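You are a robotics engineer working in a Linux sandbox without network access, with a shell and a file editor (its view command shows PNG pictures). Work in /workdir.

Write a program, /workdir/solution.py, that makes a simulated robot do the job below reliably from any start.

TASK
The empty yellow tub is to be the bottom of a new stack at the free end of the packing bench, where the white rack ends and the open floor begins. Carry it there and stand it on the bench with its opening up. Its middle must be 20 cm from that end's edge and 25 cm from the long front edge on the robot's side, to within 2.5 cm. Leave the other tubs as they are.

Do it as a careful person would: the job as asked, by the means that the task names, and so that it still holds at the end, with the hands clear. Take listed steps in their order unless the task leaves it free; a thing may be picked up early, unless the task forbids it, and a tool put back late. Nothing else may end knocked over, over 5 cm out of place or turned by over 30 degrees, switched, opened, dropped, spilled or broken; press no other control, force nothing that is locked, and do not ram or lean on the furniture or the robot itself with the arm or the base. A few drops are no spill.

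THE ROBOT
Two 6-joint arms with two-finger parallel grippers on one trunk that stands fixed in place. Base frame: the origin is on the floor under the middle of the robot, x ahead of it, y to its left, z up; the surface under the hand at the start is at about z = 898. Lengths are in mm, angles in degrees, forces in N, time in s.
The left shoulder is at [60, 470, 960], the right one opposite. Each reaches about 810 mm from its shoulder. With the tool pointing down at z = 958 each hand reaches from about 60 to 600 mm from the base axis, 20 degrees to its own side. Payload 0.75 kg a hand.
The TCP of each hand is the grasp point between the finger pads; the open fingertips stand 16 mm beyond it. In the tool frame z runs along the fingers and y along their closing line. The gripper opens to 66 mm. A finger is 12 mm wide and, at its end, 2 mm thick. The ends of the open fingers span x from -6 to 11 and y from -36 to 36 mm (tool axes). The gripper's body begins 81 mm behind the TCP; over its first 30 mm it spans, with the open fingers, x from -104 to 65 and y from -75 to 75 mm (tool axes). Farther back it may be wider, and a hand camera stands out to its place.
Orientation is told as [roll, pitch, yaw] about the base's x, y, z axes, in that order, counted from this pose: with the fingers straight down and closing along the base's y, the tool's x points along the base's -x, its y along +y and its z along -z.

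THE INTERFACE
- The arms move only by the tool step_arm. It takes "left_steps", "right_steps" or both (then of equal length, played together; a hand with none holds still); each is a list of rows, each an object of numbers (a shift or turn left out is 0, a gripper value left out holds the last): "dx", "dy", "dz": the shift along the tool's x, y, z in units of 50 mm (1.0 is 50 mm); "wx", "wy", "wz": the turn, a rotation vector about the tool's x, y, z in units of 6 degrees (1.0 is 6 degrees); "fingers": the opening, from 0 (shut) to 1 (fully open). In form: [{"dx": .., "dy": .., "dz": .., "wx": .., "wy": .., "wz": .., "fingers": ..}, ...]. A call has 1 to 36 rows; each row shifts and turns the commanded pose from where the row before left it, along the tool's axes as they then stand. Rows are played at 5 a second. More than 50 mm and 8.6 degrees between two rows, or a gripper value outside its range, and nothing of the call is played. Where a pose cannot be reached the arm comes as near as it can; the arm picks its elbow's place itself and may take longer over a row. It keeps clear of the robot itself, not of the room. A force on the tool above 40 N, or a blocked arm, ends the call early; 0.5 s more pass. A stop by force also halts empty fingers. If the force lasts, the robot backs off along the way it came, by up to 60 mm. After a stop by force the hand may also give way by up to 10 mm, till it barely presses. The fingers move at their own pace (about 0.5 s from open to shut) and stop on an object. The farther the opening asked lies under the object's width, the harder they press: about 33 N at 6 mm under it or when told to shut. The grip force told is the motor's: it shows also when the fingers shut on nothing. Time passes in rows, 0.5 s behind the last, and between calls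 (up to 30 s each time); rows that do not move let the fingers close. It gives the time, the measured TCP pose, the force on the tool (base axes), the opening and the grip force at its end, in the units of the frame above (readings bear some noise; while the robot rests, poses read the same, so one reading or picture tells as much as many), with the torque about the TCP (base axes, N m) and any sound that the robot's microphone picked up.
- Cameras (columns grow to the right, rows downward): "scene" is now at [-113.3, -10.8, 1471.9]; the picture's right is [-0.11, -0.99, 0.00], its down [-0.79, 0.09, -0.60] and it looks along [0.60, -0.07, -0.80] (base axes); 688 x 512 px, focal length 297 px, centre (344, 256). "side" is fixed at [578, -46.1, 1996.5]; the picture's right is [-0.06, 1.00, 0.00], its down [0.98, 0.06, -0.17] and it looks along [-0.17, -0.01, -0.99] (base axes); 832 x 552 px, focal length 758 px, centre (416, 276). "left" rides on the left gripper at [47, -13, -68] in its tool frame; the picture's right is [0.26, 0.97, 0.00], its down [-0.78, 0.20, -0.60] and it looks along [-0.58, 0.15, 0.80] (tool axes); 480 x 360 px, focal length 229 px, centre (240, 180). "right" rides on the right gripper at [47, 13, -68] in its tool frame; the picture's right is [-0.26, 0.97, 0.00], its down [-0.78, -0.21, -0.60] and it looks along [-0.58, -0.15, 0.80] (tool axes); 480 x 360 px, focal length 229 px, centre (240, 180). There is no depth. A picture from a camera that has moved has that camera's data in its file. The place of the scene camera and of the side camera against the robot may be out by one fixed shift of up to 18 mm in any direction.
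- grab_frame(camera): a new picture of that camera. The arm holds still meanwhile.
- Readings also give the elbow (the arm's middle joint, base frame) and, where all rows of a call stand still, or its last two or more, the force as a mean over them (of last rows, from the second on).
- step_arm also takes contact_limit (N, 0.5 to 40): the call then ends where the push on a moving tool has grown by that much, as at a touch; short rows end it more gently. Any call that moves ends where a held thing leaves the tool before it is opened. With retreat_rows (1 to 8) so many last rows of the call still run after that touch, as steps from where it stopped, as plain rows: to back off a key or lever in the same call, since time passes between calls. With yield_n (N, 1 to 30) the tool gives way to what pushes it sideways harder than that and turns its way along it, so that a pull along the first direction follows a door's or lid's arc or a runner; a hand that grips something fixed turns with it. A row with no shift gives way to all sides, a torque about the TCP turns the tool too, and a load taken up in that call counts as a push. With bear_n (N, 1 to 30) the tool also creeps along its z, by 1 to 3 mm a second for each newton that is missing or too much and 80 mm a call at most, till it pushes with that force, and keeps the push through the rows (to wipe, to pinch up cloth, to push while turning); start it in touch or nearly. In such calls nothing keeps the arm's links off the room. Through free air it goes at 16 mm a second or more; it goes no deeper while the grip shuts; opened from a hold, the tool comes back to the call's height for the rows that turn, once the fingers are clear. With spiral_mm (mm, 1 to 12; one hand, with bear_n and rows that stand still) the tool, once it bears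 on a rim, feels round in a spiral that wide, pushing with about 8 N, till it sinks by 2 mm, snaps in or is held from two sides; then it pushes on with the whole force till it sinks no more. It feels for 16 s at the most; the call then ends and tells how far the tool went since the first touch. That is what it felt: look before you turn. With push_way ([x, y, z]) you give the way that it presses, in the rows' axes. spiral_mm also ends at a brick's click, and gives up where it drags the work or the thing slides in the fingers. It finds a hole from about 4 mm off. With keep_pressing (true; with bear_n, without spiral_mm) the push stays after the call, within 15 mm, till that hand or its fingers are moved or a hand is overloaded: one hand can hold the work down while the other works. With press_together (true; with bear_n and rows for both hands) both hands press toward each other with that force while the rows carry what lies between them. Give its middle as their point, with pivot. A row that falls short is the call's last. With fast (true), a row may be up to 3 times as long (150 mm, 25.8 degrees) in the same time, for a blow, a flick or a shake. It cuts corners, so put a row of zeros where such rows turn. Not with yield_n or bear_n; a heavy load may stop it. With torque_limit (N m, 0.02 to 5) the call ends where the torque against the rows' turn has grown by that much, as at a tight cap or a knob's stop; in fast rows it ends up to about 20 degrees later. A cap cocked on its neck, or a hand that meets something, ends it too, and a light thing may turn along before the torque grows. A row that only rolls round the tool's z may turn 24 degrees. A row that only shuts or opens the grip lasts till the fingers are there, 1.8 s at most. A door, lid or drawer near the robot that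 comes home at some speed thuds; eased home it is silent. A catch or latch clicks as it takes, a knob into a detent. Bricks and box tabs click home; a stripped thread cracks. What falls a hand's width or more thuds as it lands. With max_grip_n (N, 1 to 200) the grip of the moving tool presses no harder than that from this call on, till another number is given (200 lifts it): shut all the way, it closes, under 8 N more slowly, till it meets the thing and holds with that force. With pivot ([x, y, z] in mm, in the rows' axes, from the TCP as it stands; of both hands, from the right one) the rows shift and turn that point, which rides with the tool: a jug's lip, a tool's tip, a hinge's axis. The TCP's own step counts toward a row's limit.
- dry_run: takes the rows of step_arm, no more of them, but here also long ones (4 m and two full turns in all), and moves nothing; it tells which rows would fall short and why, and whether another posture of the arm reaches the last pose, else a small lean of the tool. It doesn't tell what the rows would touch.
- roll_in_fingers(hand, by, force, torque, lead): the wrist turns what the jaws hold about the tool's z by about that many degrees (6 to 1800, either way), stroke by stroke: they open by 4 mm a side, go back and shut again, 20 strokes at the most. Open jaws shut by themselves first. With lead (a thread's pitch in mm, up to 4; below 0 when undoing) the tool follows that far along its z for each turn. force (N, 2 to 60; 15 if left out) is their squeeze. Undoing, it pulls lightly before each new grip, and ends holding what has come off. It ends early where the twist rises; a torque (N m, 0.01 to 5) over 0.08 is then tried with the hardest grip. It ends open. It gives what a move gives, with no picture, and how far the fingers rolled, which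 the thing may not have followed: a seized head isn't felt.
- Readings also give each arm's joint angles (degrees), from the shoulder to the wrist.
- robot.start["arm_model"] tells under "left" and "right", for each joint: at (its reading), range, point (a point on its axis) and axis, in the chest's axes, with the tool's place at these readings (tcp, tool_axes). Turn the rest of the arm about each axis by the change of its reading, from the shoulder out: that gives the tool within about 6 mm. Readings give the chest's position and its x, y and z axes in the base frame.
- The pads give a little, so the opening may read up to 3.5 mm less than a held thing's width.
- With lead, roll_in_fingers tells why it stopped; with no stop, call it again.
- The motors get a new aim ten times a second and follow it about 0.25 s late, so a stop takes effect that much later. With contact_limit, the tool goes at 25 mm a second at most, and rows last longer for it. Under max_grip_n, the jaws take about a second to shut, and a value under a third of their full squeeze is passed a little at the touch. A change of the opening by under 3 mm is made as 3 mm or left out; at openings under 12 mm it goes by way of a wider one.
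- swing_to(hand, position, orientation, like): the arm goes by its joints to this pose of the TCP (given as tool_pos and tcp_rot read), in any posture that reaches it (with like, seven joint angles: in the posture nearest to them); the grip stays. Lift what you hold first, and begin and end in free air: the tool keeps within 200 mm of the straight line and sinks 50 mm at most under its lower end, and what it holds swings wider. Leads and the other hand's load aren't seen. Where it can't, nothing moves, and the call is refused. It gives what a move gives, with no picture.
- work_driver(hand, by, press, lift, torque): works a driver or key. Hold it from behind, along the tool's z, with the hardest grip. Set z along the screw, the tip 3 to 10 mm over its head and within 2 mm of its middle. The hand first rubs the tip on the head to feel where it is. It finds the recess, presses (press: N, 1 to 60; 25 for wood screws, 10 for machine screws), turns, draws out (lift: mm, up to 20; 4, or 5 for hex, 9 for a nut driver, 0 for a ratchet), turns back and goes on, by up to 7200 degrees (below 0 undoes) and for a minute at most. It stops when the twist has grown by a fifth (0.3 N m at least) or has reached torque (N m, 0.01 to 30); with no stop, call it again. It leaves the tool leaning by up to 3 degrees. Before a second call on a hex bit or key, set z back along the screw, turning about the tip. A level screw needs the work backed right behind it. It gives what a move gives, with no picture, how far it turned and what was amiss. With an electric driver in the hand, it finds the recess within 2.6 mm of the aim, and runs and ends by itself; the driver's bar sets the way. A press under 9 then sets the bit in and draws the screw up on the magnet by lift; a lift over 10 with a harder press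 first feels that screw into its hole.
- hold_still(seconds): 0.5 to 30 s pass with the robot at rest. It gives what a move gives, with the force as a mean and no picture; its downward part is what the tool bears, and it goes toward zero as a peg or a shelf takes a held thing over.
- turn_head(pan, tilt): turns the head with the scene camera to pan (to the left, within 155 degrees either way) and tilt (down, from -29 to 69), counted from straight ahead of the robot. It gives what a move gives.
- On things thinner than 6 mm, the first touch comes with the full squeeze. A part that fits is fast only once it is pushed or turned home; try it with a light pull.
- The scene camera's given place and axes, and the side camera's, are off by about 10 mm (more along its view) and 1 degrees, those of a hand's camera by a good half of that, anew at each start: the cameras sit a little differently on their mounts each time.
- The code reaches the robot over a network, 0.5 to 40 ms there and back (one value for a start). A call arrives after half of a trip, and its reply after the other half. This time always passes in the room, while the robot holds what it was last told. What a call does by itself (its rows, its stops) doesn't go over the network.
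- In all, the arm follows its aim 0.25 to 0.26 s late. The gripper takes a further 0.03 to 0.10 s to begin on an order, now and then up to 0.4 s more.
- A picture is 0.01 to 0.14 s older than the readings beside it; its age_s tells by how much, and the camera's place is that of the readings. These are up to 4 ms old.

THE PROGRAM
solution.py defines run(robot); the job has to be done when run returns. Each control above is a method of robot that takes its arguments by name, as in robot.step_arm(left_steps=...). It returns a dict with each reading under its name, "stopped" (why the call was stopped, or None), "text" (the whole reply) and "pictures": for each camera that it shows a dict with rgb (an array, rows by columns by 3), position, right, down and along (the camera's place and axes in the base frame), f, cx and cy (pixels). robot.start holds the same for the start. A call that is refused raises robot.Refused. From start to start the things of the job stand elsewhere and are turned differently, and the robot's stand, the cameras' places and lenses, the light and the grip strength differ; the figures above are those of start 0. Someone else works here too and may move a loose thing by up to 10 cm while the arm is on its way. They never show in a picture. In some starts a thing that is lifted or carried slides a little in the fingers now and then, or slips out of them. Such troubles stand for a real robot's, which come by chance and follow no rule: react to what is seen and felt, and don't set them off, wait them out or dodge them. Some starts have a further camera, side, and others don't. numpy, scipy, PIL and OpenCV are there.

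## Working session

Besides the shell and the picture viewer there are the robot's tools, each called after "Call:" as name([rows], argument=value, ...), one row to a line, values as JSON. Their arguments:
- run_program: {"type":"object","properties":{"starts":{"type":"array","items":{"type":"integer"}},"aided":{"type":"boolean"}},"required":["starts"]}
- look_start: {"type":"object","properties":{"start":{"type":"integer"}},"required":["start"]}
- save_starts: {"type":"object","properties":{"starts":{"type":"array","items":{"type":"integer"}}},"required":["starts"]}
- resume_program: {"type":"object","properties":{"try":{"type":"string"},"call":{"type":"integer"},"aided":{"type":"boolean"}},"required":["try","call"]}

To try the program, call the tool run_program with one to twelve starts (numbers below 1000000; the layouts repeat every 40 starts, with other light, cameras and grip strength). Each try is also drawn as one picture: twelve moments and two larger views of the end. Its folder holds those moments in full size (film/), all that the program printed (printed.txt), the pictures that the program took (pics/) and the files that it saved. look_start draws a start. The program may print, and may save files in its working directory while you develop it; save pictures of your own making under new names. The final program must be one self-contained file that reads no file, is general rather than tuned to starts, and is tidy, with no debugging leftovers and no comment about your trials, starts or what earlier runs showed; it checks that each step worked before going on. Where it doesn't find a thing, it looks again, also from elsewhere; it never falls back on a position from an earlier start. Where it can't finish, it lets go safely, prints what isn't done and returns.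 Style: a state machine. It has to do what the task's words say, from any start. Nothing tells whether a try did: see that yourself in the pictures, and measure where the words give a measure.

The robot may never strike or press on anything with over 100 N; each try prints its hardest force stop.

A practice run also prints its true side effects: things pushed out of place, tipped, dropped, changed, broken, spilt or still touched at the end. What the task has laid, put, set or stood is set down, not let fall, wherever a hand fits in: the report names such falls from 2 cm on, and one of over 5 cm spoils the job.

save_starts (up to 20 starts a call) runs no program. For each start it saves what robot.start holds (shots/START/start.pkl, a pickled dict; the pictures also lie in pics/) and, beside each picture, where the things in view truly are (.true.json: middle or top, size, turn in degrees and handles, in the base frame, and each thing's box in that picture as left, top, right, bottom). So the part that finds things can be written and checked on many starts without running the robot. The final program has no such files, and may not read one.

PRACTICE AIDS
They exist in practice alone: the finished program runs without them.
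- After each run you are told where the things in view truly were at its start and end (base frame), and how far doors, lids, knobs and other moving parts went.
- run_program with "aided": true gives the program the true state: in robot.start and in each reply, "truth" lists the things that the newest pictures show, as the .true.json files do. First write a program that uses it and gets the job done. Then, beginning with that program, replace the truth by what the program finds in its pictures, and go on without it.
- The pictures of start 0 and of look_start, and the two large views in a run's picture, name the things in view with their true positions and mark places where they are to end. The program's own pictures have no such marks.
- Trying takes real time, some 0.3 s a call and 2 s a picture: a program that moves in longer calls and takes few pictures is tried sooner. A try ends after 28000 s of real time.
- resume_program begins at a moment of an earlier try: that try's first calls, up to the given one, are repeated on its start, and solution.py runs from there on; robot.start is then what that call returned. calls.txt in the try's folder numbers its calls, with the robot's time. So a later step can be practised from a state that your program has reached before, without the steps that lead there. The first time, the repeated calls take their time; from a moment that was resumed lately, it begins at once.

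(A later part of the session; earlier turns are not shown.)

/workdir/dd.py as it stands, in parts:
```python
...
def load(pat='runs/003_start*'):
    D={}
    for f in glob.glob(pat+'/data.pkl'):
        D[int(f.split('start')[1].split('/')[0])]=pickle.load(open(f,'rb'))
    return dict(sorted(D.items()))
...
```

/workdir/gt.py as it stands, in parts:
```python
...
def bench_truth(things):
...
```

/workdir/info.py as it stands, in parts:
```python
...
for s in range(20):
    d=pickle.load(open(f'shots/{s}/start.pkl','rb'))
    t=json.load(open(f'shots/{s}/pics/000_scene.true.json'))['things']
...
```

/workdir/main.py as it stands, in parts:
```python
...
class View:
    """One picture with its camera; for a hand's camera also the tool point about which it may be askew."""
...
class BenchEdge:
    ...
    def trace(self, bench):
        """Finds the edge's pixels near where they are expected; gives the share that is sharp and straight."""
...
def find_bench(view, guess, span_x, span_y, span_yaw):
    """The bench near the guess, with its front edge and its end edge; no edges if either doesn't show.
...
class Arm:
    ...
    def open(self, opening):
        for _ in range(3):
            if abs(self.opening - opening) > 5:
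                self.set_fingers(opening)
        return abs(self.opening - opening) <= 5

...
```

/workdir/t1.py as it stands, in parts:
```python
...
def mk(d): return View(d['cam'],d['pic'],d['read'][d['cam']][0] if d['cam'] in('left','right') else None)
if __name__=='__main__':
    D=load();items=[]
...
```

```bash
cd /workdir && ls && cat main.py
```

```text
collect.py
dd.py
gt.py
info.py
main.py
mk.sh
pics
runs
shots
solution.py
start0
summ.py
t1.py
t2.py
t3.py
t4.py
t5.py
t6.py
t7.py
tail.py
vis.py
"""Carries the yellow tub to the free end of the packing bench and stands it there, opening up.

The fixed cameras measure the tub against the bench's corner. A hand lines up on the tub with its own
camera, pinches the long wall on its side and carries the tub low over the bench. Where no hand reaches
both places, the tub is stood down halfway for the other hand. After each carry it is measured anew.
Lengths are in mm and angles in degrees.
"""
import copy

import cv2
import numpy as np
from scipy.optimize import least_squares
from scipy.spatial.transform import Rotation

# The task.
FROM_FRONT, FROM_END, ALLOWED_MISS = 250.0, 200.0, 25.0
WANTED_MISS = 8.0
MAX_ATTEMPTS = 14

# Rough expectations, from which the measuring starts.
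TUB_SIZE = np.array([322.0, 216.0, 135.0])
BENCH_HEIGHT, BOARD_THICKNESS = 900.0, 12.0
MOUNT_SPREAD = np.array([10.0, 10.0, 12.0, 0.7, 0.7, 0.7])

# The robot.
SIDES = {"left": 1.0, "right": -1.0}
SHOULDER, PARKED = np.array([60.0, 470.0, 960.0]), np.array([250.0, 560.0, 1150.0])
TOOL_DOWN = np.diag([-1.0, 1.0, -1.0])
WRIST_TO_TCP, EASY_STRETCH = 200.0, 565.0
FULL_OPENING, NARROW_OPENING = 66.0, 46.0
HEAD_POSES = [(-8, 42), (-20, 46), (4, 38), (-14, 34)]
# Where the open fingers may show in the right hand's picture, as tangents from its middle.
FINGER_ZONES = [[(-0.24, -0.22), (-0.42, -0.24), (-1.3, 0.3), (-1.3, 1.0), (-0.4, 1.0), (-0.22, 0.05)],
                [(0.27, -0.42), (1.3, -0.42), (1.3, 1.0), (0.9, 1.0), (0.27, -0.1)]]

# The grip: the fingers roll along the sloping wall so that the tub hangs level, and pitch to gain reach.
GRIP_ROLL, GRIP_PITCHES = 13.0, (10.0, 15.0, 20.0, 24.0, 28.0, 32.0)
RIM_INSET, HOVER, CARRY_HEIGHT = 8.0, 50.0, 40.0
WALL_OPENING = (1.0, 14.0)

# A tub is a vector: the middle of its foot, its turn, its size, and how far the camera that saw it is
# askew. A bench is the first four of these, for the free front corner of its top.
X, Y, Z, YAW, LENGTH, WIDTH, HEIGHT = range(7)
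SIZE, ASKEW = slice(4, 7), slice(7, 10)
UP = np.array([0.0, 0.0, 1.0])


# ---------------------------------------------------------------- geometry

def turn(vector):
    return Rotation.from_rotvec(np.radians(vector)).as_matrix()


def turn_between(first, second):
    """The rotation vector from one orientation to another, in the axes of the first."""
    return np.degrees(Rotation.from_matrix(first.T @ second).as_rotvec())


def to_base(thing, points):
    """Points given in a tub's or the bench's own axes (ahead, left, up), in the base frame."""
    return np.asarray(points, float) @ turn(thing[YAW] * UP).T + thing[:3]


def make_tub(place=(0, 0, 0), yaw=0, size=(0, 0, 0), askew=(0, 0, 0)):
    return np.array([*place, yaw, *size, *askew], float)


def level_grid(span_x, span_y, step):
    xs, ys = (np.arange(-span, span + 1, step) for span in (span_x, span_y))
    return np.array([(x, y, 0) for x in xs for y in ys], float)


def ring(half_length, half_width, radius, bow, height):
    """A level section of the tub, as fractions of its size: a rounded rectangle with bowed ends."""
    arc = np.radians([10, 35, 60, 90])
    quarter = [(half_length, 0.15 * half_width), (half_length - 0.3 * bow, 0.48 * half_width)]
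    quarter += zip(half_length - bow - radius * (1 - np.cos(arc)), half_width - radius * (1 - np.sin(arc)))
    return np.array([(sx * x, sy * y, height) for sx in (1, -1) for sy in (1, -1) for x, y in quarter]) / TUB_SIZE


# The tub as two convex parts: its rolled rim and its tapered body.
TUB_PARTS = [np.vstack([ring(160, 107, 21, 7.3, 135), ring(161, 108, 22, 7.3, 132), ring(161, 108, 22, 7.3, 120)]),
             np.vstack([ring(146, 99, 12, 1, 120), ring(130, 87.7, 10, 0.5, 3), ring(127, 84.7, 7, 0.5, 0)])]


# ---------------------------------------------------------------- seeing

def sample(image, pixels):
    grid = np.clip(pixels, -9, 9999).astype(np.float32).reshape(len(pixels), -1, 2)
    return cv2.remap(image, grid, None, cv2.INTER_LINEAR).reshape(pixels.shape[:-1] + image.shape[2:])


def fall(image, inside, outside):
    """How much the image falls from the inner pixels to the outer; for a colour image, how much it changes."""
    change = sample(image, inside) - sample(image, outside)
    return change if image.ndim == 2 else np.linalg.norm(change, axis=-1) / 150


class View:
    """One picture with its camera; for a hand's camera also the tool point about which it may be askew."""

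    def __init__(self, camera, picture, tool_point=None):
        on_hand = tool_point is not None
        self.camera = camera
        self.position = np.array(picture["position"], float)
        self.pivot = tool_point if on_hand else self.position
        self.axes = np.column_stack([picture["right"], picture["down"], picture["along"]])
        self.f = picture["f"]
        self.centre = np.array([picture["cx"], picture["cy"]]) - 0.5
        self.rgb = cv2.GaussianBlur(np.asarray(picture["rgb"], np.float32), (0, 0), 0.7)
        red, green, blue = cv2.split(self.rgb)
        yellow = np.maximum((np.minimum(green, 2.2 * red - green) - 0.8 * blue) / (red + 4), 0.1)
        disc = cv2.getStructuringElement(cv2.MORPH_ELLIPSE, (11, 11) if on_hand else (5, 5))
        glint = np.clip(cv2.morphologyEx(blue, cv2.MORPH_TOPHAT, disc) / 5 - 0.6, 0, 1)
        self.yellow = yellow + glint * cv2.morphologyEx(yellow, cv2.MORPH_BLACKHAT, disc)
        self.wood = 2 * (red - blue) / (red + blue + 20)
        self.clear = np.ones(red.shape, np.float32)
        if on_hand:
            zone, scale = np.zeros(red.shape, np.uint8), np.array([-SIDES[camera], 1]) * self.f
            cv2.fillPoly(zone, [np.int32(corners * scale + self.centre) for corners in FINGER_ZONES], 1)
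            grey = cv2.blur(0.6 * red - blue, (5, 5)) < 6
            self.clear -= cv2.dilate(zone & grey, np.ones((9, 9), np.uint8))

    def remounted(self, error):
        """The same view with the camera shifted and turned in its own axes."""
        view = copy.copy(self)
        view.position = self.position + self.axes @ error[:3]
        view.axes = self.axes @ turn(error[3:])
        return view

    def project(self, points):
        local = (points - self.position) @ self.axes
        return self.centre + self.f * local[..., :2] / np.maximum(local[..., 2:], 5.0)

    def place(self, tub, points):
        """Points given as fractions of the tub's size, where this camera takes them to be."""
        return (to_base(tub, points * tub[SIZE]) - self.pivot) @ turn(tub[ASKEW]) + self.pivot

    def shows(self, pixels):
        return sample(self.clear, pixels) > 0.99

    def contrast(self, image, pixels, normals, reach):
        """For each outline: the share of its visible points at which the image falls toward the outside."""
        inside, outside = pixels - reach * normals, pixels + reach * normals
        seen = self.shows(inside) & self.shows(outside)
        step = np.tanh(fall(image, inside, outside) / 0.09)
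        return (step * seen).sum(-1) / (seen.sum(-1) + 0.1 * len(normals))

    def find_edges(self, image, pixels, normals, reach):
        """Where the image falls along each normal, and a weight for each find."""
        offsets = np.arange(-reach - 1.5, reach + 1.6, 0.5)
        line = pixels[:, None] + offsets[:, None] * normals[:, None]
        falls, clear, offsets = fall(image, line[:, :-4], line[:, 4:]), self.shows(line), offsets[3:-3]
        before, middle, after = falls[:, :-2], falls[:, 1:-1], falls[:, 2:]
        peak = (middle >= before) & (middle > after) & (middle > 0.025) & clear[:, :-6] & clear[:, 6:]
        strength = peak * np.tanh(middle / 0.12)
        best = np.arange(len(pixels)), np.argmax(strength * np.exp(-0.7 * (offsets / reach) ** 2), axis=1)
        bend = np.minimum((before - 2 * middle + after)[best], -1e-6)
        shift = offsets[best[1]] + np.clip(0.25 * (before - after)[best] / bend, -0.25, 0.25)
        return pixels + shift[:, None] * normals, strength[best] * self.shows(pixels)

    def outline(self, tub, count):
        """Points of the tub, evenly spaced along its outline in the picture, and the outward normals there."""
        points, normals, hulls = [], [], []
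        for part in TUB_PARTS:
            rays = self.place(tub, part) - self.position
            distances = np.linalg.norm(rays, axis=1)
            rays /= distances[:, None]
            shadow = np.float32(rays[:, :2] / np.maximum(-rays[:, 2:], 0.01))
            first = cv2.convexHull(shadow, returnPoints=False).ravel()
            second = np.roll(first, -1)
            planes = np.cross(rays[first], rays[second])
            planes *= -np.sign(planes @ rays.mean(0))[:, None]
            ends = np.append(0, np.cumsum(np.linalg.norm(rays[second] - rays[first], axis=1)))
            share, edge = np.modf(np.interp((np.arange(count) + 0.5) / count, ends / ends[-1], range(len(ends))))
            edge = edge.astype(int)
            first, second = first[edge], second[edge]
            share = share * distances[first] / (share * distances[first] + (1 - share) * distances[second])
            points.append(part[first] + share[:, None] * (part[second] - part[first]))
            normals.append((planes[edge] @ self.axes)[:, :2])
            hulls.append(planes)
        outer = np.concatenate([((self.place(tub, own) - self.position) @ other.T).max(1) > 0
                                for own, other in zip(points, hulls[::-1])])
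        points, normals = np.vstack(points)[outer], np.vstack(normals)[outer]
        return points, normals / np.linalg.norm(normals, axis=1, keepdims=True)


class Sighting:
    """The tub fitted to its outline in one picture; quality is the share of the outline that was found."""

    def __init__(self, view, start, prior, spread, first_reach):
        self.view, self.tub = view, start.copy()
        for reach in np.geomspace(max(first_reach, 2.5), 2.5, 7):
            self.points, self.normals = view.outline(self.tub, 220)
            self.pixels, self.weights = view.find_edges(view.yellow, self._expected(), self.normals, reach)
            self._improve(prior, spread, 0.35 * reach)
        self.weights = self.weights * np.exp(-(self.gaps(view, self.tub) / 2.0) ** 2)
        self.quality = np.minimum(2 * self.weights, 1).sum() / (view.shows(self._expected()).sum() + 5)
        surprise = np.sum(((self.tub - prior) / spread) ** 2)
        self.merit = self.quality + view.contrast(view.yellow, self._expected(), self.normals, 2.5) - 0.004 * surprise

    def _expected(self):
        return self.view.project(self.view.place(self.tub, self.points))

    def _improve(self, prior, spread, scale):
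        gaps = self.gaps(self.view, self.tub)
        slopes = np.column_stack([self.gaps(self.view, self.tub + d) - gaps for d in np.diag(spread / 100)]) * 100
        offset, step = (self.tub - prior) / spread, np.zeros(len(prior))
        for _ in range(4):
            trust = 0.3 * self.weights / (1 + ((gaps + slopes @ step) / scale) ** 2) ** 2
            weighted = slopes.T * trust / max(1.0, scale) ** 2
            step = -np.linalg.solve(weighted @ slopes + np.eye(len(prior)), weighted @ gaps + offset)
        self.tub += step * spread

    def gaps(self, view, tub):
        return ((view.project(view.place(tub, self.points)) - self.pixels) * self.normals).sum(1)


def find_tub(view, prior, spread, span, variants=(0,)):
    """The best sighting within a level span around the prior plus each of the variants."""
    reach = 9.0 * view.f / np.linalg.norm(prior[:3] - view.position)
    image = cv2.GaussianBlur(view.yellow, (0, 0), 0.3 * reach)
    shifts = level_grid(span, span, 8)
    tubs, scores = [], []
    for variant in variants:
        guess = prior + variant
        points, normals = view.outline(guess, 80)
        scores.append(view.contrast(image, view.project(view.place(guess, points) + shifts[:, None]), normals, reach))
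        tubs.append(guess + np.pad(shifts, ((0, 0), (0, len(guess) - 3))))
    tubs, scores = np.vstack(tubs), np.concatenate(scores)
    sightings = []
    for _ in range(8):
        start = tubs[np.argmax(scores)]
        scores[np.linalg.norm((tubs - start)[:, :4] * [1, 1, 1, 2.5], axis=1) < min(20, span / 2)] = -1
        sightings.append(Sighting(view, start, prior, spread, 2 * reach))
    for factor in (6, 4, 3):
        best = max(sightings, key=lambda sighting: sighting.merit)
        sightings.append(Sighting(view, best.tub, prior, spread, factor * reach))
    return max(sightings, key=lambda sighting: sighting.merit)


class BenchEdge:
    """One straight edge of the bench top in one picture."""

    def __init__(self, view, first, last, outward):
        self.view, self.points, self.outward = view, np.linspace(first, last, 90), np.array(outward)
        self.pixels = self.normals = self.weights = None

    def _expected(self, bench):
        pixels = self.view.project(to_base(bench, self.points))
        normal = (pixels[-1] - pixels[0])[::-1] * [1, -1]
        beyond = self.view.project(to_base(bench, self.points[0] + self.outward)) - pixels[0]
        return pixels, np.tile(normal * np.sign(normal @ beyond) / np.linalg.norm(normal), (len(pixels), 1))

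    def wood_ends(self, bench, shifts, beyond=0.0, reaches=(2.0, 4.0)):
        """For each shift of the bench: along what share of the edge, or so many pixels beyond it, wood ends."""
        normals = self._expected(bench)[1][::3]
        pixels = self.view.project(to_base(bench, self.points[::3]) + shifts[:, None]) + beyond * normals
        return np.min([self.view.contrast(self.view.wood, pixels, normals, reach) for reach in reaches], axis=0)

    def trace(self, bench):
        """Finds the edge's pixels near where they are expected; gives the share that is sharp and straight."""
        view = self.view
        start, self.normals = self._expected(bench)
        along = np.linalg.norm(start - start[0], axis=1) / np.linalg.norm(start[-1] - start[0])
        ends = np.arange(-6, 6.1, 0.5)
        lines = start + np.array([a + (b - a) * along for a in ends for b in ends])[..., None] * self.normals
        line = lines[np.argmax(sum(view.contrast(image, lines, self.normals, 0.5) for image in (view.wood, view.rgb)))]
        self.pixels, weights = view.find_edges(view.rgb, line, self.normals, 2.0)
        offsets = ((self.pixels - line) * self.normals).sum(1)
        straight = np.polyval(np.polyfit(along, offsets, 1, w=weights + 1e-3), along)
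        self.weights = weights * (np.abs(offsets - straight) < 0.8)
        return np.minimum(2 * self.weights, 1).sum() / (view.shows(line).sum() + 8)

    def gaps(self, view, bench):
        return ((view.project(to_base(bench, self.points)) - self.pixels) * self.normals).sum(1)


def find_bench(view, guess, span_x, span_y, span_yaw):
    """The bench near the guess, with its front edge and its end edge; no edges if either doesn't show.
< truncated lines 303-364 >
...ew, thing))
        return np.concatenate(misfits)


# ---------------------------------------------------------------- planning

class Grip:
    """A hand's pinch on the long wall on its own side, at or a little before the wall's middle."""

    def __init__(self, hand, pitch=GRIP_PITCHES[-1]):
        self.hand, self.side, self.pitch = hand, SIDES[hand], pitch
        self.tool = turn([-self.side * GRIP_ROLL, 0, 0]) @ turn([0, -pitch, 0]) @ TOOL_DOWN
        self.depth = 38.0 - 0.2 * pitch
        self.setback = pitch ** 2 / 32

    def point(self, tub, depth):
        """The tool point with the fingers that far past the rim."""
        rim = np.array([-self.setback, self.side * (tub[WIDTH] / 2 - RIM_INSET), tub[HEIGHT]])
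        return to_base(tub, rim + depth * self.tool[:, 2])

    def viewpoint(self, tub):
        """The tool point from which the hand's camera has the whole tub before it."""
        return to_base(tub, (-125 - 3 * self.pitch, self.side * 50, tub[HEIGHT] + 105))

    def orientation(self, tub):
        return turn(-tub[ASKEW]) @ turn(tub[YAW] * UP) @ self.tool

    def stretch(self, *tubs):
        """The longest way from shoulder to wrist that handling the tub at these places takes."""
        shoulder = SHOULDER * [1, self.side, 1]
        return max(np.linalg.norm(point - WRIST_TO_TCP * self.orientation(tub)[:, 2] - shoulder) for tub in tubs
                   for point in (self.point(tub, -HOVER), self.point(tub, self.depth) + CARRY_HEIGHT * UP))


def choose_grip(hand, *tubs):
    """The most upright grip with which the hand handles the tub at these places at ease."""
    grips = [Grip(hand, pitch) for pitch in GRIP_PITCHES]
    return min(grips, key=lambda grip: max(grip.stretch(*tubs), EASY_STRETCH))


def plan_carry(survey):
    """The hand and the destination of the next carry: the goal, or a stop that both hands reach."""
    tub, goal = survey.tub(), survey.tub_at(FROM_FRONT, FROM_END)
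    grips = sorted(map(Grip, SIDES), key=lambda grip: grip.stretch(tub))

    def shared_stretch(place):
        return max(*(grip.stretch(place) for grip in grips), EASY_STRETCH - 25)

    stops = [survey.tub_at(from_front, from_end) for from_front in (250, 225, 200, 180)
             for from_end in np.linspace(FROM_END, survey.distances()[1], 40)]
    stop = min(stops, key=shared_stretch)
    relay_stretch = max(grips[0].stretch(tub, stop), grips[1].stretch(stop, goal))
    alone = min(grips, key=lambda grip: grip.stretch(tub, goal))
    if alone.stretch(tub, goal) <= max(EASY_STRETCH, relay_stretch + 10):
        return alone.hand, goal
    return grips[0].hand, stop


# ---------------------------------------------------------------- moving

class Arm:
    """One arm, steered by its readings because its soft joints rest off their command."""

    def __init__(self, robot, hand):
        self.robot, self.hand = robot, hand
        self._read(robot.start)
        self.aim = self.orientation

    def _read(self, reply):
        self.position = np.array(reply[f"{self.hand}_tool_pos"], float)
        angles = reply[f"{self.hand}_tcp_rot"]
        self.orientation = Rotation.from_euler("xyz", angles, degrees=True).as_matrix() @ TOOL_DOWN
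        self.opening = reply[f"{self.hand}_opening"]
        self.stopped = reply["stopped"]

    def _play(self, rows):
        self._read(self.robot.step_arm(**{f"{self.hand}_steps": rows}))
        if self.stopped or np.linalg.norm(turn_between(self.aim, self.orientation)) > 7:
            self.aim = self.orientation

    def step(self, shift, orientation=None, pace=30.0):
        """One straight move by a shift in the base frame, at so many mm a row."""
        start = self.aim
        self.aim = start if orientation is None else orientation
        whole_turn = turn_between(start, self.aim)
        count = int(np.clip(np.ceil(max(np.linalg.norm(shift) / pace, np.linalg.norm(whole_turn) / 5)), 1, 35))
        rows = []
        for index in range(count):
            local = shift @ start @ turn(whole_turn * index / count)
            values = np.append(local / 50, whole_turn / 6) / count
            rows.append(dict(zip(("dx", "dy", "dz", "wx", "wy", "wz"), values.tolist())))
        self._play(rows + [{"dx": 0.0}])

    def distance(self, target):
        return np.linalg.norm(target - self.position)

    def go(self, target, orientation=None, within=15.0, pace=30.0, tries=3):
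        """Moves to the target and makes up for what is missing; gives the distance that is left."""
        for _ in range(tries):
            self.step(target - self.position, orientation, pace)
            if self.distance(target) <= within:
                break
        return self.distance(target)

    def set_fingers(self, opening):
        self._play([{"fingers": opening / FULL_OPENING}, {"dx": 0.0}])

    def open(self, opening):
        for _ in range(3):
            if abs(self.opening - opening) > 5:
                self.set_fingers(opening)
        return abs(self.opening - opening) <= 5

    def holds_wall(self):
        return WALL_OPENING[0] <= self.opening <= WALL_OPENING[1]


# ---------------------------------------------------------------- the state machine

class Job:
    """Each state does one step, checks it and gives the next state, or None at the end."""

    def __init__(self, robot):
        self.robot = robot
        self.arms = {hand: Arm(robot, hand) for hand in SIDES}
        self.survey = self.arm = self.grip = self.move = None
        self.seen = self.pick = self.put = self.put_orientation = None
        self.head_turns = self.failed_looks = self.attempts = self.near_misses = self.refusals = 0
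        self.holding = False
        self.problem = None

    def view(self, camera):
        picture = self.robot.grab_frame(camera=camera)["pictures"][camera]
        return View(camera, picture, self.arms[camera].position if camera in self.arms else None)

    def turn_head(self):
        pan, tilt = HEAD_POSES[self.head_turns % len(HEAD_POSES)]
        self.head_turns += 1
        self.robot.turn_head(pan=pan, tilt=tilt)
        self.robot.hold_still(seconds=0.5)

    def fail(self, problem):
        self.problem = problem
        return self.give_up

    def look_again(self, state, problem):
        self.failed_looks += 1
        if self.failed_looks > len(HEAD_POSES):
            return self.fail(problem)
        self.turn_head()
        return state

    def after_refusal(self, refusal):
        self.refusals += 1
        if self.refusals > 3:
            return self.fail(f"the robot refused a call ({refusal})")
        return self.set_down if self.holding else self.clear_view

    # The states.

    def begin(self):
        self.turn_head()
        return self.clear_view

    def clear_view(self):
        for hand, arm in self.arms.items():
            parked = PARKED * [1, SIDES[hand], 1]
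            if arm.distance(parked) < 40:
                continue
            rim_height = BENCH_HEIGHT + TUB_SIZE[2] if self.seen is None else self.seen[Z] + self.seen[HEIGHT]
            if arm.position[Z] < rim_height + 55:
                arm.go(np.append(arm.position[:2], rim_height + 70))
            if arm.go(parked, TOOL_DOWN, within=30, pace=40) > 80 or not arm.open(FULL_OPENING):
                return self.fail(f"the {hand} arm doesn't get out of the way")
        return self.measure_tub if self.survey else self.measure_bench

    def measure_bench(self):
        bench, edges = find_bench(self.view("scene"), np.array([320, 300, BENCH_HEIGHT, 0]), 150, 320, 15)
        if not edges:
            return self.look_again(self.measure_bench, "the bench's free end was not found")
        if "side" in self.robot.start["pictures"]:
            edges += find_bench(self.view("side"), bench, 55, 55, 3)[1]
        self.survey, self.failed_looks = Survey(bench, edges), 0
        return self.measure_tub

    def measure_tub(self):
        variants = [make_tub((x, y, 0), yaw) for x in (-90, 90) for y in range(-360, 361, 180)
                    for yaw in range(-48, 49, 8)]
        spread = make_tub((300, 600, 12), 30, (8, 5.5, 3.5), (0.7, 0.7, 0.1))
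        sightings = [find_tub(self.view("scene"), self.survey.tub_at(250, 500), spread, 96, variants)]
        if sightings[0].quality < 0.65:
            return self.look_again(self.measure_tub, "the yellow tub was not found standing on the bench")
        if "side" in self.survey.mounts:
            sightings.append(find_tub(self.view("side"), sightings[0].tub, spread, 56))
        self.survey.add_place([sighting for sighting in sightings if sighting.quality >= 0.65])
        self.failed_looks = 0
        return self.decide

    def decide(self):
        from_front, from_end = self.survey.distances()
        print(f"The tub stands {from_front:.0f} mm from the front edge and {from_end:.0f} mm from the end.")
        miss = np.hypot(from_front - FROM_FRONT, from_end - FROM_END)
        out_of_attempts = self.attempts >= MAX_ATTEMPTS
        if miss <= ALLOWED_MISS:
            if miss <= WANTED_MISS + 2 * self.near_misses or out_of_attempts:
                return self.finish
            self.near_misses += 1
        if out_of_attempts:
            return self.fail(f"the tub is still {miss:.0f} mm from its place")
        self.attempts += 1
        hand, destination = plan_carry(self.survey)
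        self.arm, self.grip = self.arms[hand], choose_grip(hand, self.survey.tub(), destination)
        self.move = destination - self.survey.tub()
        return self.approach

    def approach(self):
        tub = self.survey.tub()
        if self.arm.go(self.grip.viewpoint(tub), self.grip.orientation(tub), within=25, pace=35) > 50:
            return self.clear_view
        variants = [make_tub((0, 0, z), askew=(0, 0, yaw)) for z in (-20, 0, 20) for yaw in (-5, 0, 5)]
        spread = make_tub((40, 40, 15), 0.7, (3, 2, 2), (3, 3, 3))
        sighting = find_tub(self.view(self.grip.hand), tub, spread, 120, variants)
        if sighting.quality < 0.55 or np.linalg.norm((sighting.tub - tub)[:3]) > 65:
            return self.clear_view
        self.seen = sighting.tub
        self.grip = choose_grip(self.grip.hand, self.seen, self.seen + self.move)
        return self.line_up

    def line_up(self):
        """Hovers over the rim till the hand's camera shows it straight ahead of the fingers."""
        prior, spread = self.seen, make_tub((4, 6, 4), 0.3, (1, 1, 1), (1, 1, 1))
        for looks in range(4):
            self.arm.go(self.grip.point(self.seen, -HOVER), self.grip.orientation(prior), within=5, pace=25, tries=2)
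            sighting = find_tub(self.view(self.grip.hand), prior, spread, 16)
            if sighting.quality < 0.5 or np.linalg.norm((sighting.tub - prior)[:3]) > 22:
                break
            change, self.seen = np.linalg.norm((sighting.tub - self.seen)[:3]), sighting.tub
            if looks > 0 and change < 5 and self.arm.distance(self.grip.point(self.seen, -HOVER)) < 10:
                return self.straddle
        return self.clear_view

    def straddle(self):
        if not self.arm.open(NARROW_OPENING):
            return self.clear_view
        target = self.grip.point(self.seen, self.grip.depth)
        self.arm.step(target - self.arm.position, pace=10)
        if not self.arm.stopped and 4 < self.arm.distance(target) < 22:
            self.arm.step(target - self.arm.position, pace=6)
        return self.pinch if not self.arm.stopped and self.arm.distance(target) < 9 else self.withdraw

    def pinch(self):
        self.arm.set_fingers(0)
        if not self.arm.holds_wall():
            return self.release
        self.holding = True
        self.pick = self.arm.position
        self.put = self.seen[:3] + to_base(self.move, self.pick - self.seen[:3])
        self.put_orientation = turn(self.move[YAW] * UP) @ self.arm.aim
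        return self.lift

    def lift(self):
        for _ in range(3):
            self.arm.step(self.pick + CARRY_HEIGHT * UP - self.arm.position, pace=8)
            if not self.arm.holds_wall():
                return self.release
            if self.arm.position[Z] > self.pick[Z] + CARRY_HEIGHT - 6:
                return self.carry
        return self.set_down

    def carry(self):
        """Goes in short stages, each of which also makes up for the height that the arm has lost."""
        target = self.put + CARRY_HEIGHT * UP
        for stage in [25.0] + [70.0] * (int(self.arm.distance(target) / 70) + 3):
            shift = target - self.arm.position
            share = min(1.0, stage / max(np.linalg.norm(shift[:2]), 1.0))
            orientation = self.arm.aim @ turn(share * turn_between(self.arm.aim, self.put_orientation))
            self.arm.step(shift * [share, share, 1], orientation, pace=14)
            if not self.arm.holds_wall():
                return self.release
            if np.linalg.norm((target - self.arm.position)[:2]) < 5:
                break
        return self.set_down

    def set_down(self):
        """Lowers the tub till the bench keeps the hand from following."""
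        if np.linalg.norm((self.put - self.arm.position)[:2]) > 25:
            self.put = np.append(self.arm.position[:2], self.pick[Z])
        self.arm.step(self.put + 8 * UP - self.arm.position, pace=7)
        for _ in range(10):
            before = self.arm.position
            if not self.arm.holds_wall() or before[Z] < self.put[Z] - 12:
                break
            self.arm.step(np.append(np.clip((self.put - before)[:2], -3, 3), -6), pace=4)
            if before[Z] - self.arm.position[Z] < 2.5 and self.arm.position[Z] < self.put[Z] + 25:
                break
        return self.release

    def release(self):
        self.holding = False
        return self.withdraw if self.arm.open(NARROW_OPENING) else self.fail("the fingers don't open")

    def withdraw(self):
        fingers = self.arm.aim[:, 2]
        rise = self.seen[Z] + self.seen[HEIGHT] + 70 - self.arm.position[Z]
        if self.arm.go(self.arm.position + fingers * rise / fingers[Z], pace=15) > 35:
            return self.fail("the hand doesn't come clear of the tub")
        return self.clear_view

    def finish(self):
        print("Done: the yellow tub stands at the free end of the bench, opening up.")

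    def give_up(self):
        try:
            if self.holding:
                self.arm.step((self.pick[Z] - 10 - self.arm.position[Z]) * UP, pace=6)
                self.arm.open(NARROW_OPENING)
                self.arm.step(-110 * self.arm.aim[:, 2], pace=15)
        except self.robot.Refused:
            print("The hand could not be taken off the tub.")
        print(f"Not done: the yellow tub is not known to stand at its place, because {self.problem}.")


def run(robot):
    job = Job(robot)
    state = job.begin
    while state:
        try:
            state = state()
        except robot.Refused as refusal:
            state = job.after_refusal(refusal)
```

```bash
cd /workdir && cat tail.py mk.sh dd.py gt.py t6.py t7.py; ls runs
```

```text
import pickle as _pk, time as _tm
NOSIDE=__NOSIDE__
def _f(a,n=0): return '['+' '.join(f'{x:.{n}f}' for x in a)+']'
class _P:
    def __init__(s,r):
        s.r=r;s.start=dict(r.start);s.Refused=r.Refused;s.log=open('log.txt','w');s.data=[];s.tag='';s.last=r.start
        if NOSIDE: s.start['pictures']={k:v for k,v in r.start['pictures'].items() if k!='side'}
    def T(s):
        t=[t for t in s.last.get('truth',[]) if t['name']=='storage tub' and t['tilt']<150]
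        return _f([*t[0]['centre'],t[0]['yaw'],t[0]['tilt']]) if t else ''
    def __getattr__(s,n):
        def f(**k):
            o=s.last=getattr(s.r,n)(**k)
            if n=='grab_frame':
                s.data.append(dict(tag=s.tag,cam=k['camera'],reply=o,truth=o.get('truth')))
            if n=='step_arm':
                h='left' if 'left_steps' in k else 'right'
                ex=[l for l in o['text'].split('\n') if not l.startswith(('left','right','t:','chest','head'))]
                print(' ',h[0],o['t'],_f(o[h+'_tool_pos']),'F%.0f'%np.linalg.norm(o[h+'_wrist_force']),'op',o[h+'_opening'],s.T(),o['stopped'] or '',ex or '',file=s.log,flush=True)
            return o
        return f
def run(robot):
    global find_tub
    P=_P(robot);job=Job(P);state=job.begin;ft=find_tub
    def find_tub(v,*a):
        S=ft(v,*a);P.data[-1].update(pivot=v.pivot if v.camera in SIDES else None,args=a,tub=S.tub,q=S.quality)
        print('  fit',v.camera,_f(S.tub[:7]),_f(S.tub[7:],1),'q%.2f m%.2f'%(S.quality,S.merit),P.T(),file=P.log,flush=True);return S
    try:
        while state:
            P.tag=state.__name__;print(P.tag,(job.grip.hand,job.grip.pitch,_f(job.move[[0,1,3]]),round(job.grip.stretch(job.seen,job.seen+job.move))) if P.tag=='line_up' else _f(job.survey.distances(),1) if P.tag=='decide' else '',file=P.log,flush=True)
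            import io,contextlib
            with contextlib.redirect_stdout(io.StringIO()): state=state()
        print('END',job.problem,file=P.log,flush=True)
    finally:
        find_tub=ft
        _pk.dump(P.data,open('data.pkl','wb'))
(cat main.py; sed "s/__NOSIDE__/$1/" tail.py) > solution.py
import pickle,glob,numpy as np,cv2
from PIL import Image
def load(pat='runs/003_start*'):
    D={}
    for f in glob.glob(pat+'/data.pkl'):
        D[int(f.split('start')[1].split('/')[0])]=pickle.load(open(f,'rb'))
    return dict(sorted(D.items()))
def ttub(d):
    x=[t for t in d['truth'] if t['name']=='storage tub' and t['tilt']<90];return x[0] if x else None
def tbench(d): return [t for t in d['truth'] if 'bench' in t['name']][0]
def montage(ims,cols,name,size=None):
    if size: ims=[cv2.resize(i,size,interpolation=cv2.INTER_AREA) for i in ims]
    h,w=ims[0].shape[:2];rows=-(-len(ims)//cols);M=np.zeros((rows*h,cols*w,3),np.uint8)
    for k,i in enumerate(ims): M[k//cols*h:k//cols*h+h,k%cols*w:k%cols*w+w]=i if i.ndim==3 else i[...,None]
    Image.fromarray(M).save('/workdir/pics/'+name)
def gam(a): return (255*(a/255.)**.6).astype(np.uint8)
from dd import *
REF=np.array([[-102.8,-135.5],[-122.3,-552.1],[135.6,-156.8]])
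def bench_truth(things):
    b=[t for t in things if 'bench' in t['name']][0];top=np.array(b['top'][:2]);y=np.radians(b['yaw']+90)
    num=den=0
    for t in things:
        if t.get('tilt',0)>170:
            p=np.array([[np.cos(y),np.sin(y)],[-np.sin(y),np.cos(y)]])@(np.array(t['centre'][:2])-top)
            r=REF[np.argmin(np.linalg.norm(REF-p,axis=1))]
            if np.linalg.norm(r-p)<8: num+=r[0]*p[1]-r[1]*p[0];den+=r@r
    d=num/den if den else 0;y+=d
    u,v=np.array([np.cos(y),np.sin(y)]),np.array([-np.sin(y),np.cos(y)])
    return np.array([*(top-260*u+889.5*v),b['top'][2],np.degrees(y)]),np.degrees(d)
from dd import *
from main import *
d=pickle.load(open('runs/005_start17/data.pkl','rb'))[0]
v=View('scene',d['reply']['pictures']['scene'])
b,e=find_bench(v,np.array([320,300,900,0.]),150,320,15,.45)
sh=np.array([(0,y,0) for y in range(-20,300,5)],float)
print(b,[x.trace(b) for x in e]);print((e[1].scores(b,sh)*100).astype(int))
im=v.rgb.astype(np.uint8)
for x in e:
    for p in x.pixels: cv2.circle(im,tuple(np.int32(p+.5).tolist()),0,(0,155,255),-1)
montage([im[100:380],np.clip(v.wood*120+40,0,255).astype(np.uint8)[100:380]],2,'a.png')
from gt import *
from main import *
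import json
out=[]
for s in range(20):
    th=json.load(open(f'shots/{s}/pics/000_scene.true.json'))['things'];B,_=bench_truth(th);t=th[0]
    V=Survey(B,[]);V.size=np.array(t['size']);V.places=[np.array([*t['centre'][:2],t['yaw']])];o=f"{s} g{V.tub_at(250,200)[:2].round().astype(int)}"
    for k in range(3):
        h,d=plan_carry(V);g=choose_grip(h,V.tub(),d);o+=f" {h[0]}{g.pitch:.0f}/{g.stretch(V.tub(),d):.0f}";V.places.append(d[[0,1,3]])
        if np.allclose(V.distances(),(250,200)): break
        o+=str(np.round(V.distances()).astype(int))
    print(o)
002_start0
003_start0
003_start1
003_start10
003_start13
003_start17
003_start19
003_start2
003_start3
003_start4
003_start5
003_start6
003_start7
004_start17
004_start6
005_start17
005_start6
```

```bash
cd /workdir && sed -n 255,325p main.py
```

```text
    def wood_ends(self, bench, shifts, beyond=0.0, reaches=(2.0, 4.0)):
        """For each shift of the bench: along what share of the edge, or so many pixels beyond it, wood ends."""
        normals = self._expected(bench)[1][::3]
        pixels = self.view.project(to_base(bench, self.points[::3]) + shifts[:, None]) + beyond * normals
        return np.min([self.view.contrast(self.view.wood, pixels, normals, reach) for reach in reaches], axis=0)

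    def trace(self, bench):
        """Finds the edge's pixels near where they are expected; gives the share that is sharp and straight."""
        view = self.view
        start, self.normals = self._expected(bench)
        along = np.linalg.norm(start - start[0], axis=1) / np.linalg.norm(start[-1] - start[0])
        ends = np.arange(-6, 6.1, 0.5)
        lines = start + np.array([a + (b - a) * along for a in ends for b in ends])[..., None] * self.normals
        line = lines[np.argmax(sum(view.contrast(image, lines, self.normals, 0.5) for image in (view.wood, view.rgb)))]
        self.pixels, weights = view.find_edges(view.rgb, line, self.normals, 2.0)
        offsets = ((self.pixels - line) * self.normals).sum(1)
        straight = np.polyval(np.polyfit(along, offsets, 1, w=weights + 1e-3), along)
        self.weights = weights * (np.abs(offsets - straight) < 0.8)
        return np.minimum(2 * self.weights, 1).sum() / (view.shows(line).sum() + 8)

    def gaps(self, view, bench):
        return ((view.project(to_base(bench, self.points)) - self.pixels) * self.normals).sum(1)


def find_bench(view, guess, span_x, span_y, span_yaw):
    """The bench near the guess, with its front edge and its end edge; no edges if either doesn't show.

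    Glare and shadows on the top are told from the end in that the front edge runs on past them and
    no plain floor lies beyond them.
    """
    ahead, left, _ = (view.position - guess[:3]) @ turn(guess[YAW] * UP)
    front_z, end_z = -BOARD_THICKNESS * (ahead < 0), -BOARD_THICKNESS * (left > 0)
    front = BenchEdge(view, (0, -10, front_z), (0, -700, front_z), (-1, 0, 0))
    end = BenchEdge(view, (10, 0, end_z), (470, 0, end_z), (0, 1, 0))
    past_corner = BenchEdge(view, (0, 15, front_z), (0, 70, front_z), (-1, 0, 0))

    def signs(bench, shifts):
        against = [past_corner.wood_ends(bench, shifts), end.wood_ends(bench, shifts, beyond=10.0, reaches=[5.0])]
        return front.wood_ends(bench, shifts), end.wood_ends(bench, shifts) - np.maximum(against, 0).sum(0)

    shifts, yaws = level_grid(span_x, span_y, 5), np.arange(-span_yaw, span_yaw + 1)
    scores = np.array([signs(guess + [0, 0, 0, yaw], shifts) for yaw in yaws])
    yaw, shift = np.unravel_index(np.argmax(scores.sum(1)), (len(yaws), len(shifts)))
    bench = guess + [*shifts[shift], yaws[yaw]]
    found = scores[yaw, :, shift].min() >= 0.2 and min(front.trace(bench), end.trace(bench)) >= 0.55
    return bench, [front, end] if found else []


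class Survey:
    """The bench, the tub's size and each of its places, adjusted together with the fixed cameras' mounts."""

    def __init__(self, bench, edges):
        self.bench, self.edges, self.size = bench, edges, TUB_SIZE
        self.mounts = {edge.view.camera: np.zeros(6) for edge in edges}
        self.places, self.sightings = [], []

    def tub(self, index=-1):
        x, y, yaw = self.places[index]
        return make_tub((x, y, self.bench[Z]), yaw, self.size)

    def tub_at(self, from_front, from_end):
        return make_tub(to_base(self.bench, (from_front, -from_end, 0)), self.bench[YAW], self.size)

    def distances(self):
        """How far the tub's middle now is from the front edge and from the end."""
        ahead, left, _ = (self.tub()[:3] - self.bench[:3]) @ turn(self.bench[YAW] * UP)
        return ahead, -left

    def add_place(self, sightings):
        self.sightings += [(len(self.places), sighting) for sighting in sightings]
        self.places.append(sightings[0].tub[[X, Y, YAW]])
```

```bash
cd /workdir && sed -n 325,350p main.py; cat > t8.py <<'EOF'
from gt import *
from main import *
import json,time,sys
from multiprocessing import Pool
cases=[]
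for s,D in load().items():
    side=[d for d in D if d['cam']=='side']
    for d in D:
        if d['cam']=='scene' and d['tag'].startswith('pan'):
            cases.append((f"r3_{s}_{d['tag']}",d['pic'],side[0]['pic'] if side else None,d['truth']))
for s,D in load('runs/005_start*').items():
    cases.append((f"r5_{s}",D[0]['reply']['pictures']['scene'],D[1]['reply']['pictures']['side'],D[0]['truth']))
for s in list(range(20))+list(range(40,60)):
    st=pickle.load(open(f'shots/{s}/start.pkl','rb'));th=json.load(open(f'shots/{s}/pics/000_scene.true.json'))['things']
    cases.append((f"s{s}",st['pictures']['scene'],st['pictures'].get('side'),th))
def one(c):
    name,pic,side,th=c
    B,_=bench_truth(th);t=time.process_time()
    v=View('scene',pic);b,e=find_bench(v,np.array([320,300,900,0.]),150,320,15)
    o=f"{name:14s} {np.round(b-B,1)} {[round(x.trace(b),2) for x in e]}"
    if side is not None and e:
        b2,e2=find_bench(View('side',side),b,55,55,3)
        o+=f" side {np.round(b2-B,1)} {[round(x.trace(b2),2) for x in e2]}"
    return o+f" {time.process_time()-t:.1f}s"
if __name__=='__main__':
    np.set_printoptions(suppress=True)
    with Pool(4) as p:
        for o in p.imap(one,cases): print(o.replace('np.float32','').replace('np.float64',''))
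EOF
nproc; time python3 t8.py
```

```text
        self.places.append(sightings[0].tub[[X, Y, YAW]])
        values = np.concatenate([self.bench, self.size, *self.mounts.values(), *self.places])
        self._take(least_squares(self._misfits, values, method="lm", ftol=1e-5).x)

    def _take(self, values):
        self.bench, self.size, mounts, places = np.split(values.copy(), [4, 7, 7 + 6 * len(self.mounts)])
        self.mounts = dict(zip(self.mounts, mounts.reshape(-1, 6)))
        self.places = list(places.reshape(-1, 3))

    def _misfits(self, values):
        self._take(values)
        misfits = [[(self.bench[Z] - BENCH_HEIGHT) / 8], (self.size / TUB_SIZE - 1) / 0.03]
        misfits += [mount / MOUNT_SPREAD for mount in self.mounts.values()]
        outlines = [(edge, self.bench, 0.5) for edge in self.edges]
        outlines += [(sighting, self.tub(index), 0.25) for index, sighting in self.sightings]
        for seen, thing, trust in outlines:
            view = seen.view.remounted(self.mounts[seen.view.camera])
            misfits.append(trust * np.sqrt(seen.weights) * seen.gaps(view, thing))
        return np.concatenate(misfits)


# ---------------------------------------------------------------- planning

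class Grip:
    """A hand's pinch on the long wall on its own side, at or a little before the wall's middle."""

2
r3_0_pan-25    [ 0.9 -6.9  2.  -0. ] [(0.92), (0.91)] side [-4.1 -6.9  2.  -0. ] [(0.88), (0.92)] 2.8s
r3_0_pan25     [  0.9 -11.9   2.   -0. ] [(0.92), (0.92)] side [-4.1 -6.9  2.  -0. ] [(0.88), (0.92)] 2.8s
r3_0_pan0      [ 5.9 -6.9  2.  -1. ] [(0.92), (0.92)] side [-4.1 -6.9  2.  -0. ] [(0.88), (0.92)] 2.7s
r3_1_pan-25    [-1.7  3.7 -8.  -0.7] [(0.92), (0.9)] side [ 3.3  8.7 -8.  -0.7] [(0.89), (0.92)] 2.8s
r3_1_pan25     [-11.7   3.7  -8.    0.3] [(0.89), (0.92)] side [ 3.3  8.7 -8.  -0.7] [(0.89), (0.92)] 2.6s
r3_1_pan0      [-16.7  -1.3  -8.    1.3] [(0.92), (0.92)] side [ 3.3  8.7 -8.  -0.7] [(0.89), (0.92)] 2.7s
r3_2_pan-25    [ 1.  18.9  2.  -0.5] [(0.92), (0.92)] side [ 6.   3.9  2.  -0.5] [(0.69), (0.92)] 2.9s
r3_2_pan25     [-19.    3.9   2.    0.5] [(0.92), (0.92)] side [ 6.   3.9  2.  -0.5] [(0.69), (0.92)] 2.7s
r3_2_pan0      [-4.  13.9  2.  -0.5] [(0.92), (0.92)] side [ 6.   3.9  2.  -0.5] [(0.69), (0.92)] 2.5s
r3_3_pan-25    [-4.1  9.3  3.  -1. ] [(0.92), (0.9)] side [15.9  9.3  3.  -1. ] [(0.85), (0.92)] 3.0s
r3_3_pan25     [-9.1  9.3  3.  -0. ] [(0.92), (0.91)] side [15.9  9.3  3.  -1. ] [(0.85), (0.92)] 3.1s
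r3_3_pan0      [-9.1  9.3  3.  -0. ] [(0.92), (0.92)] side [15.9  9.3  3.  -1. ] [(0.85), (0.92)] 2.5s
r3_4_pan-25    [-13.1   1.9   5.    0.7] [(0.92), (0.92)] side [11.9 21.9  5.   0.7] [(0.88), (0.74)] 3.2s
r3_4_pan25     [-8.1  6.9  5.   0.7] [(0.91), (0.92)] side [11.9 21.9  5.   0.7] [(0.88), (0.74)] 2.8s
r3_4_pan0      [-13.1   1.9   5.    0.7] [(0.92), (0.92)] side [11.9 21.9  5.   0.7] [(0.88), (0.74)] 2.7s
r3_5_pan-25    [ 22.7  41.7 -10.   -0.2] [(0.92), (0.9)] side [-12.3  21.7 -10.   -1.2] [(0.92), (0.92)] 2.9s
r3_5_pan25     [ 17.7  26.7 -10.   -1.2] [(0.92), (0.91)] side [-12.3  21.7 -10.   -1.2] [(0.92), (0.92)] 2.6s
r3_5_pan0      [ 17.7  31.7 -10.   -0.2] [(0.92), (0.92)] side [-12.3  21.7 -10.   -1.2] [(0.92), (0.92)] 2.6s
r3_6_pan-25    [29.4 -0.9  6.   0.4] [(0.92), (0.92)] side [ 9.4  9.1  6.  -0.6] [(0.9), (0.87)] 2.8s
r3_6_pan25     [19.4 29.1  6.   0.4] [(0.92), (0.92)] side [ 9.4  9.1  6.  -0.6] [(0.9), (0.87)] 2.8s
r3_6_pan0      [24.4 14.1  6.   0.4] [(0.92), (0.92)] side [ 9.4  9.1  6.  -0.6] [(0.9), (0.87)] 2.7s
r3_7_pan-25    [12.5 -4.9 -9.   0.3] [(0.92), (0.83)] side [ 2.5  5.1 -9.   0.3] [(0.79), (0.92)] 2.9smultiprocessing.pool.RemoteTraceback: 
"""
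Traceback (most recent call last):
  File "/workdir/t8.py", line 18, in one
    B,_=bench_truth(th);t=time.process_time()
        ~~~~~~~~~~~^^^^
  File "/workdir/gt.py", line 4, in bench_truth
    b=[t for t in things if 'bench' in t['name']][0];top=np.array(b['top'][:2]);y=np.radians(b['yaw']+90)
      ~~~~~~~~~~~~~~~~~~~~~~~~~~~~~~~~~~~~~~~~~~~^^^
IndexError: list index out of range
"""

The above exception was the direct cause of the following exception:

Traceback (most recent call last):
  File "/workdir/t8.py", line 28, in <module>
    for o in p.imap(one,cases): print(o.replace('np.float32','').replace('np.float64',''))
             ~~~~~~^^^^^^^^^^^
IndexError: list index out of range

real	0m34.074s
user	0m51.632s
sys	0m15.567s
```

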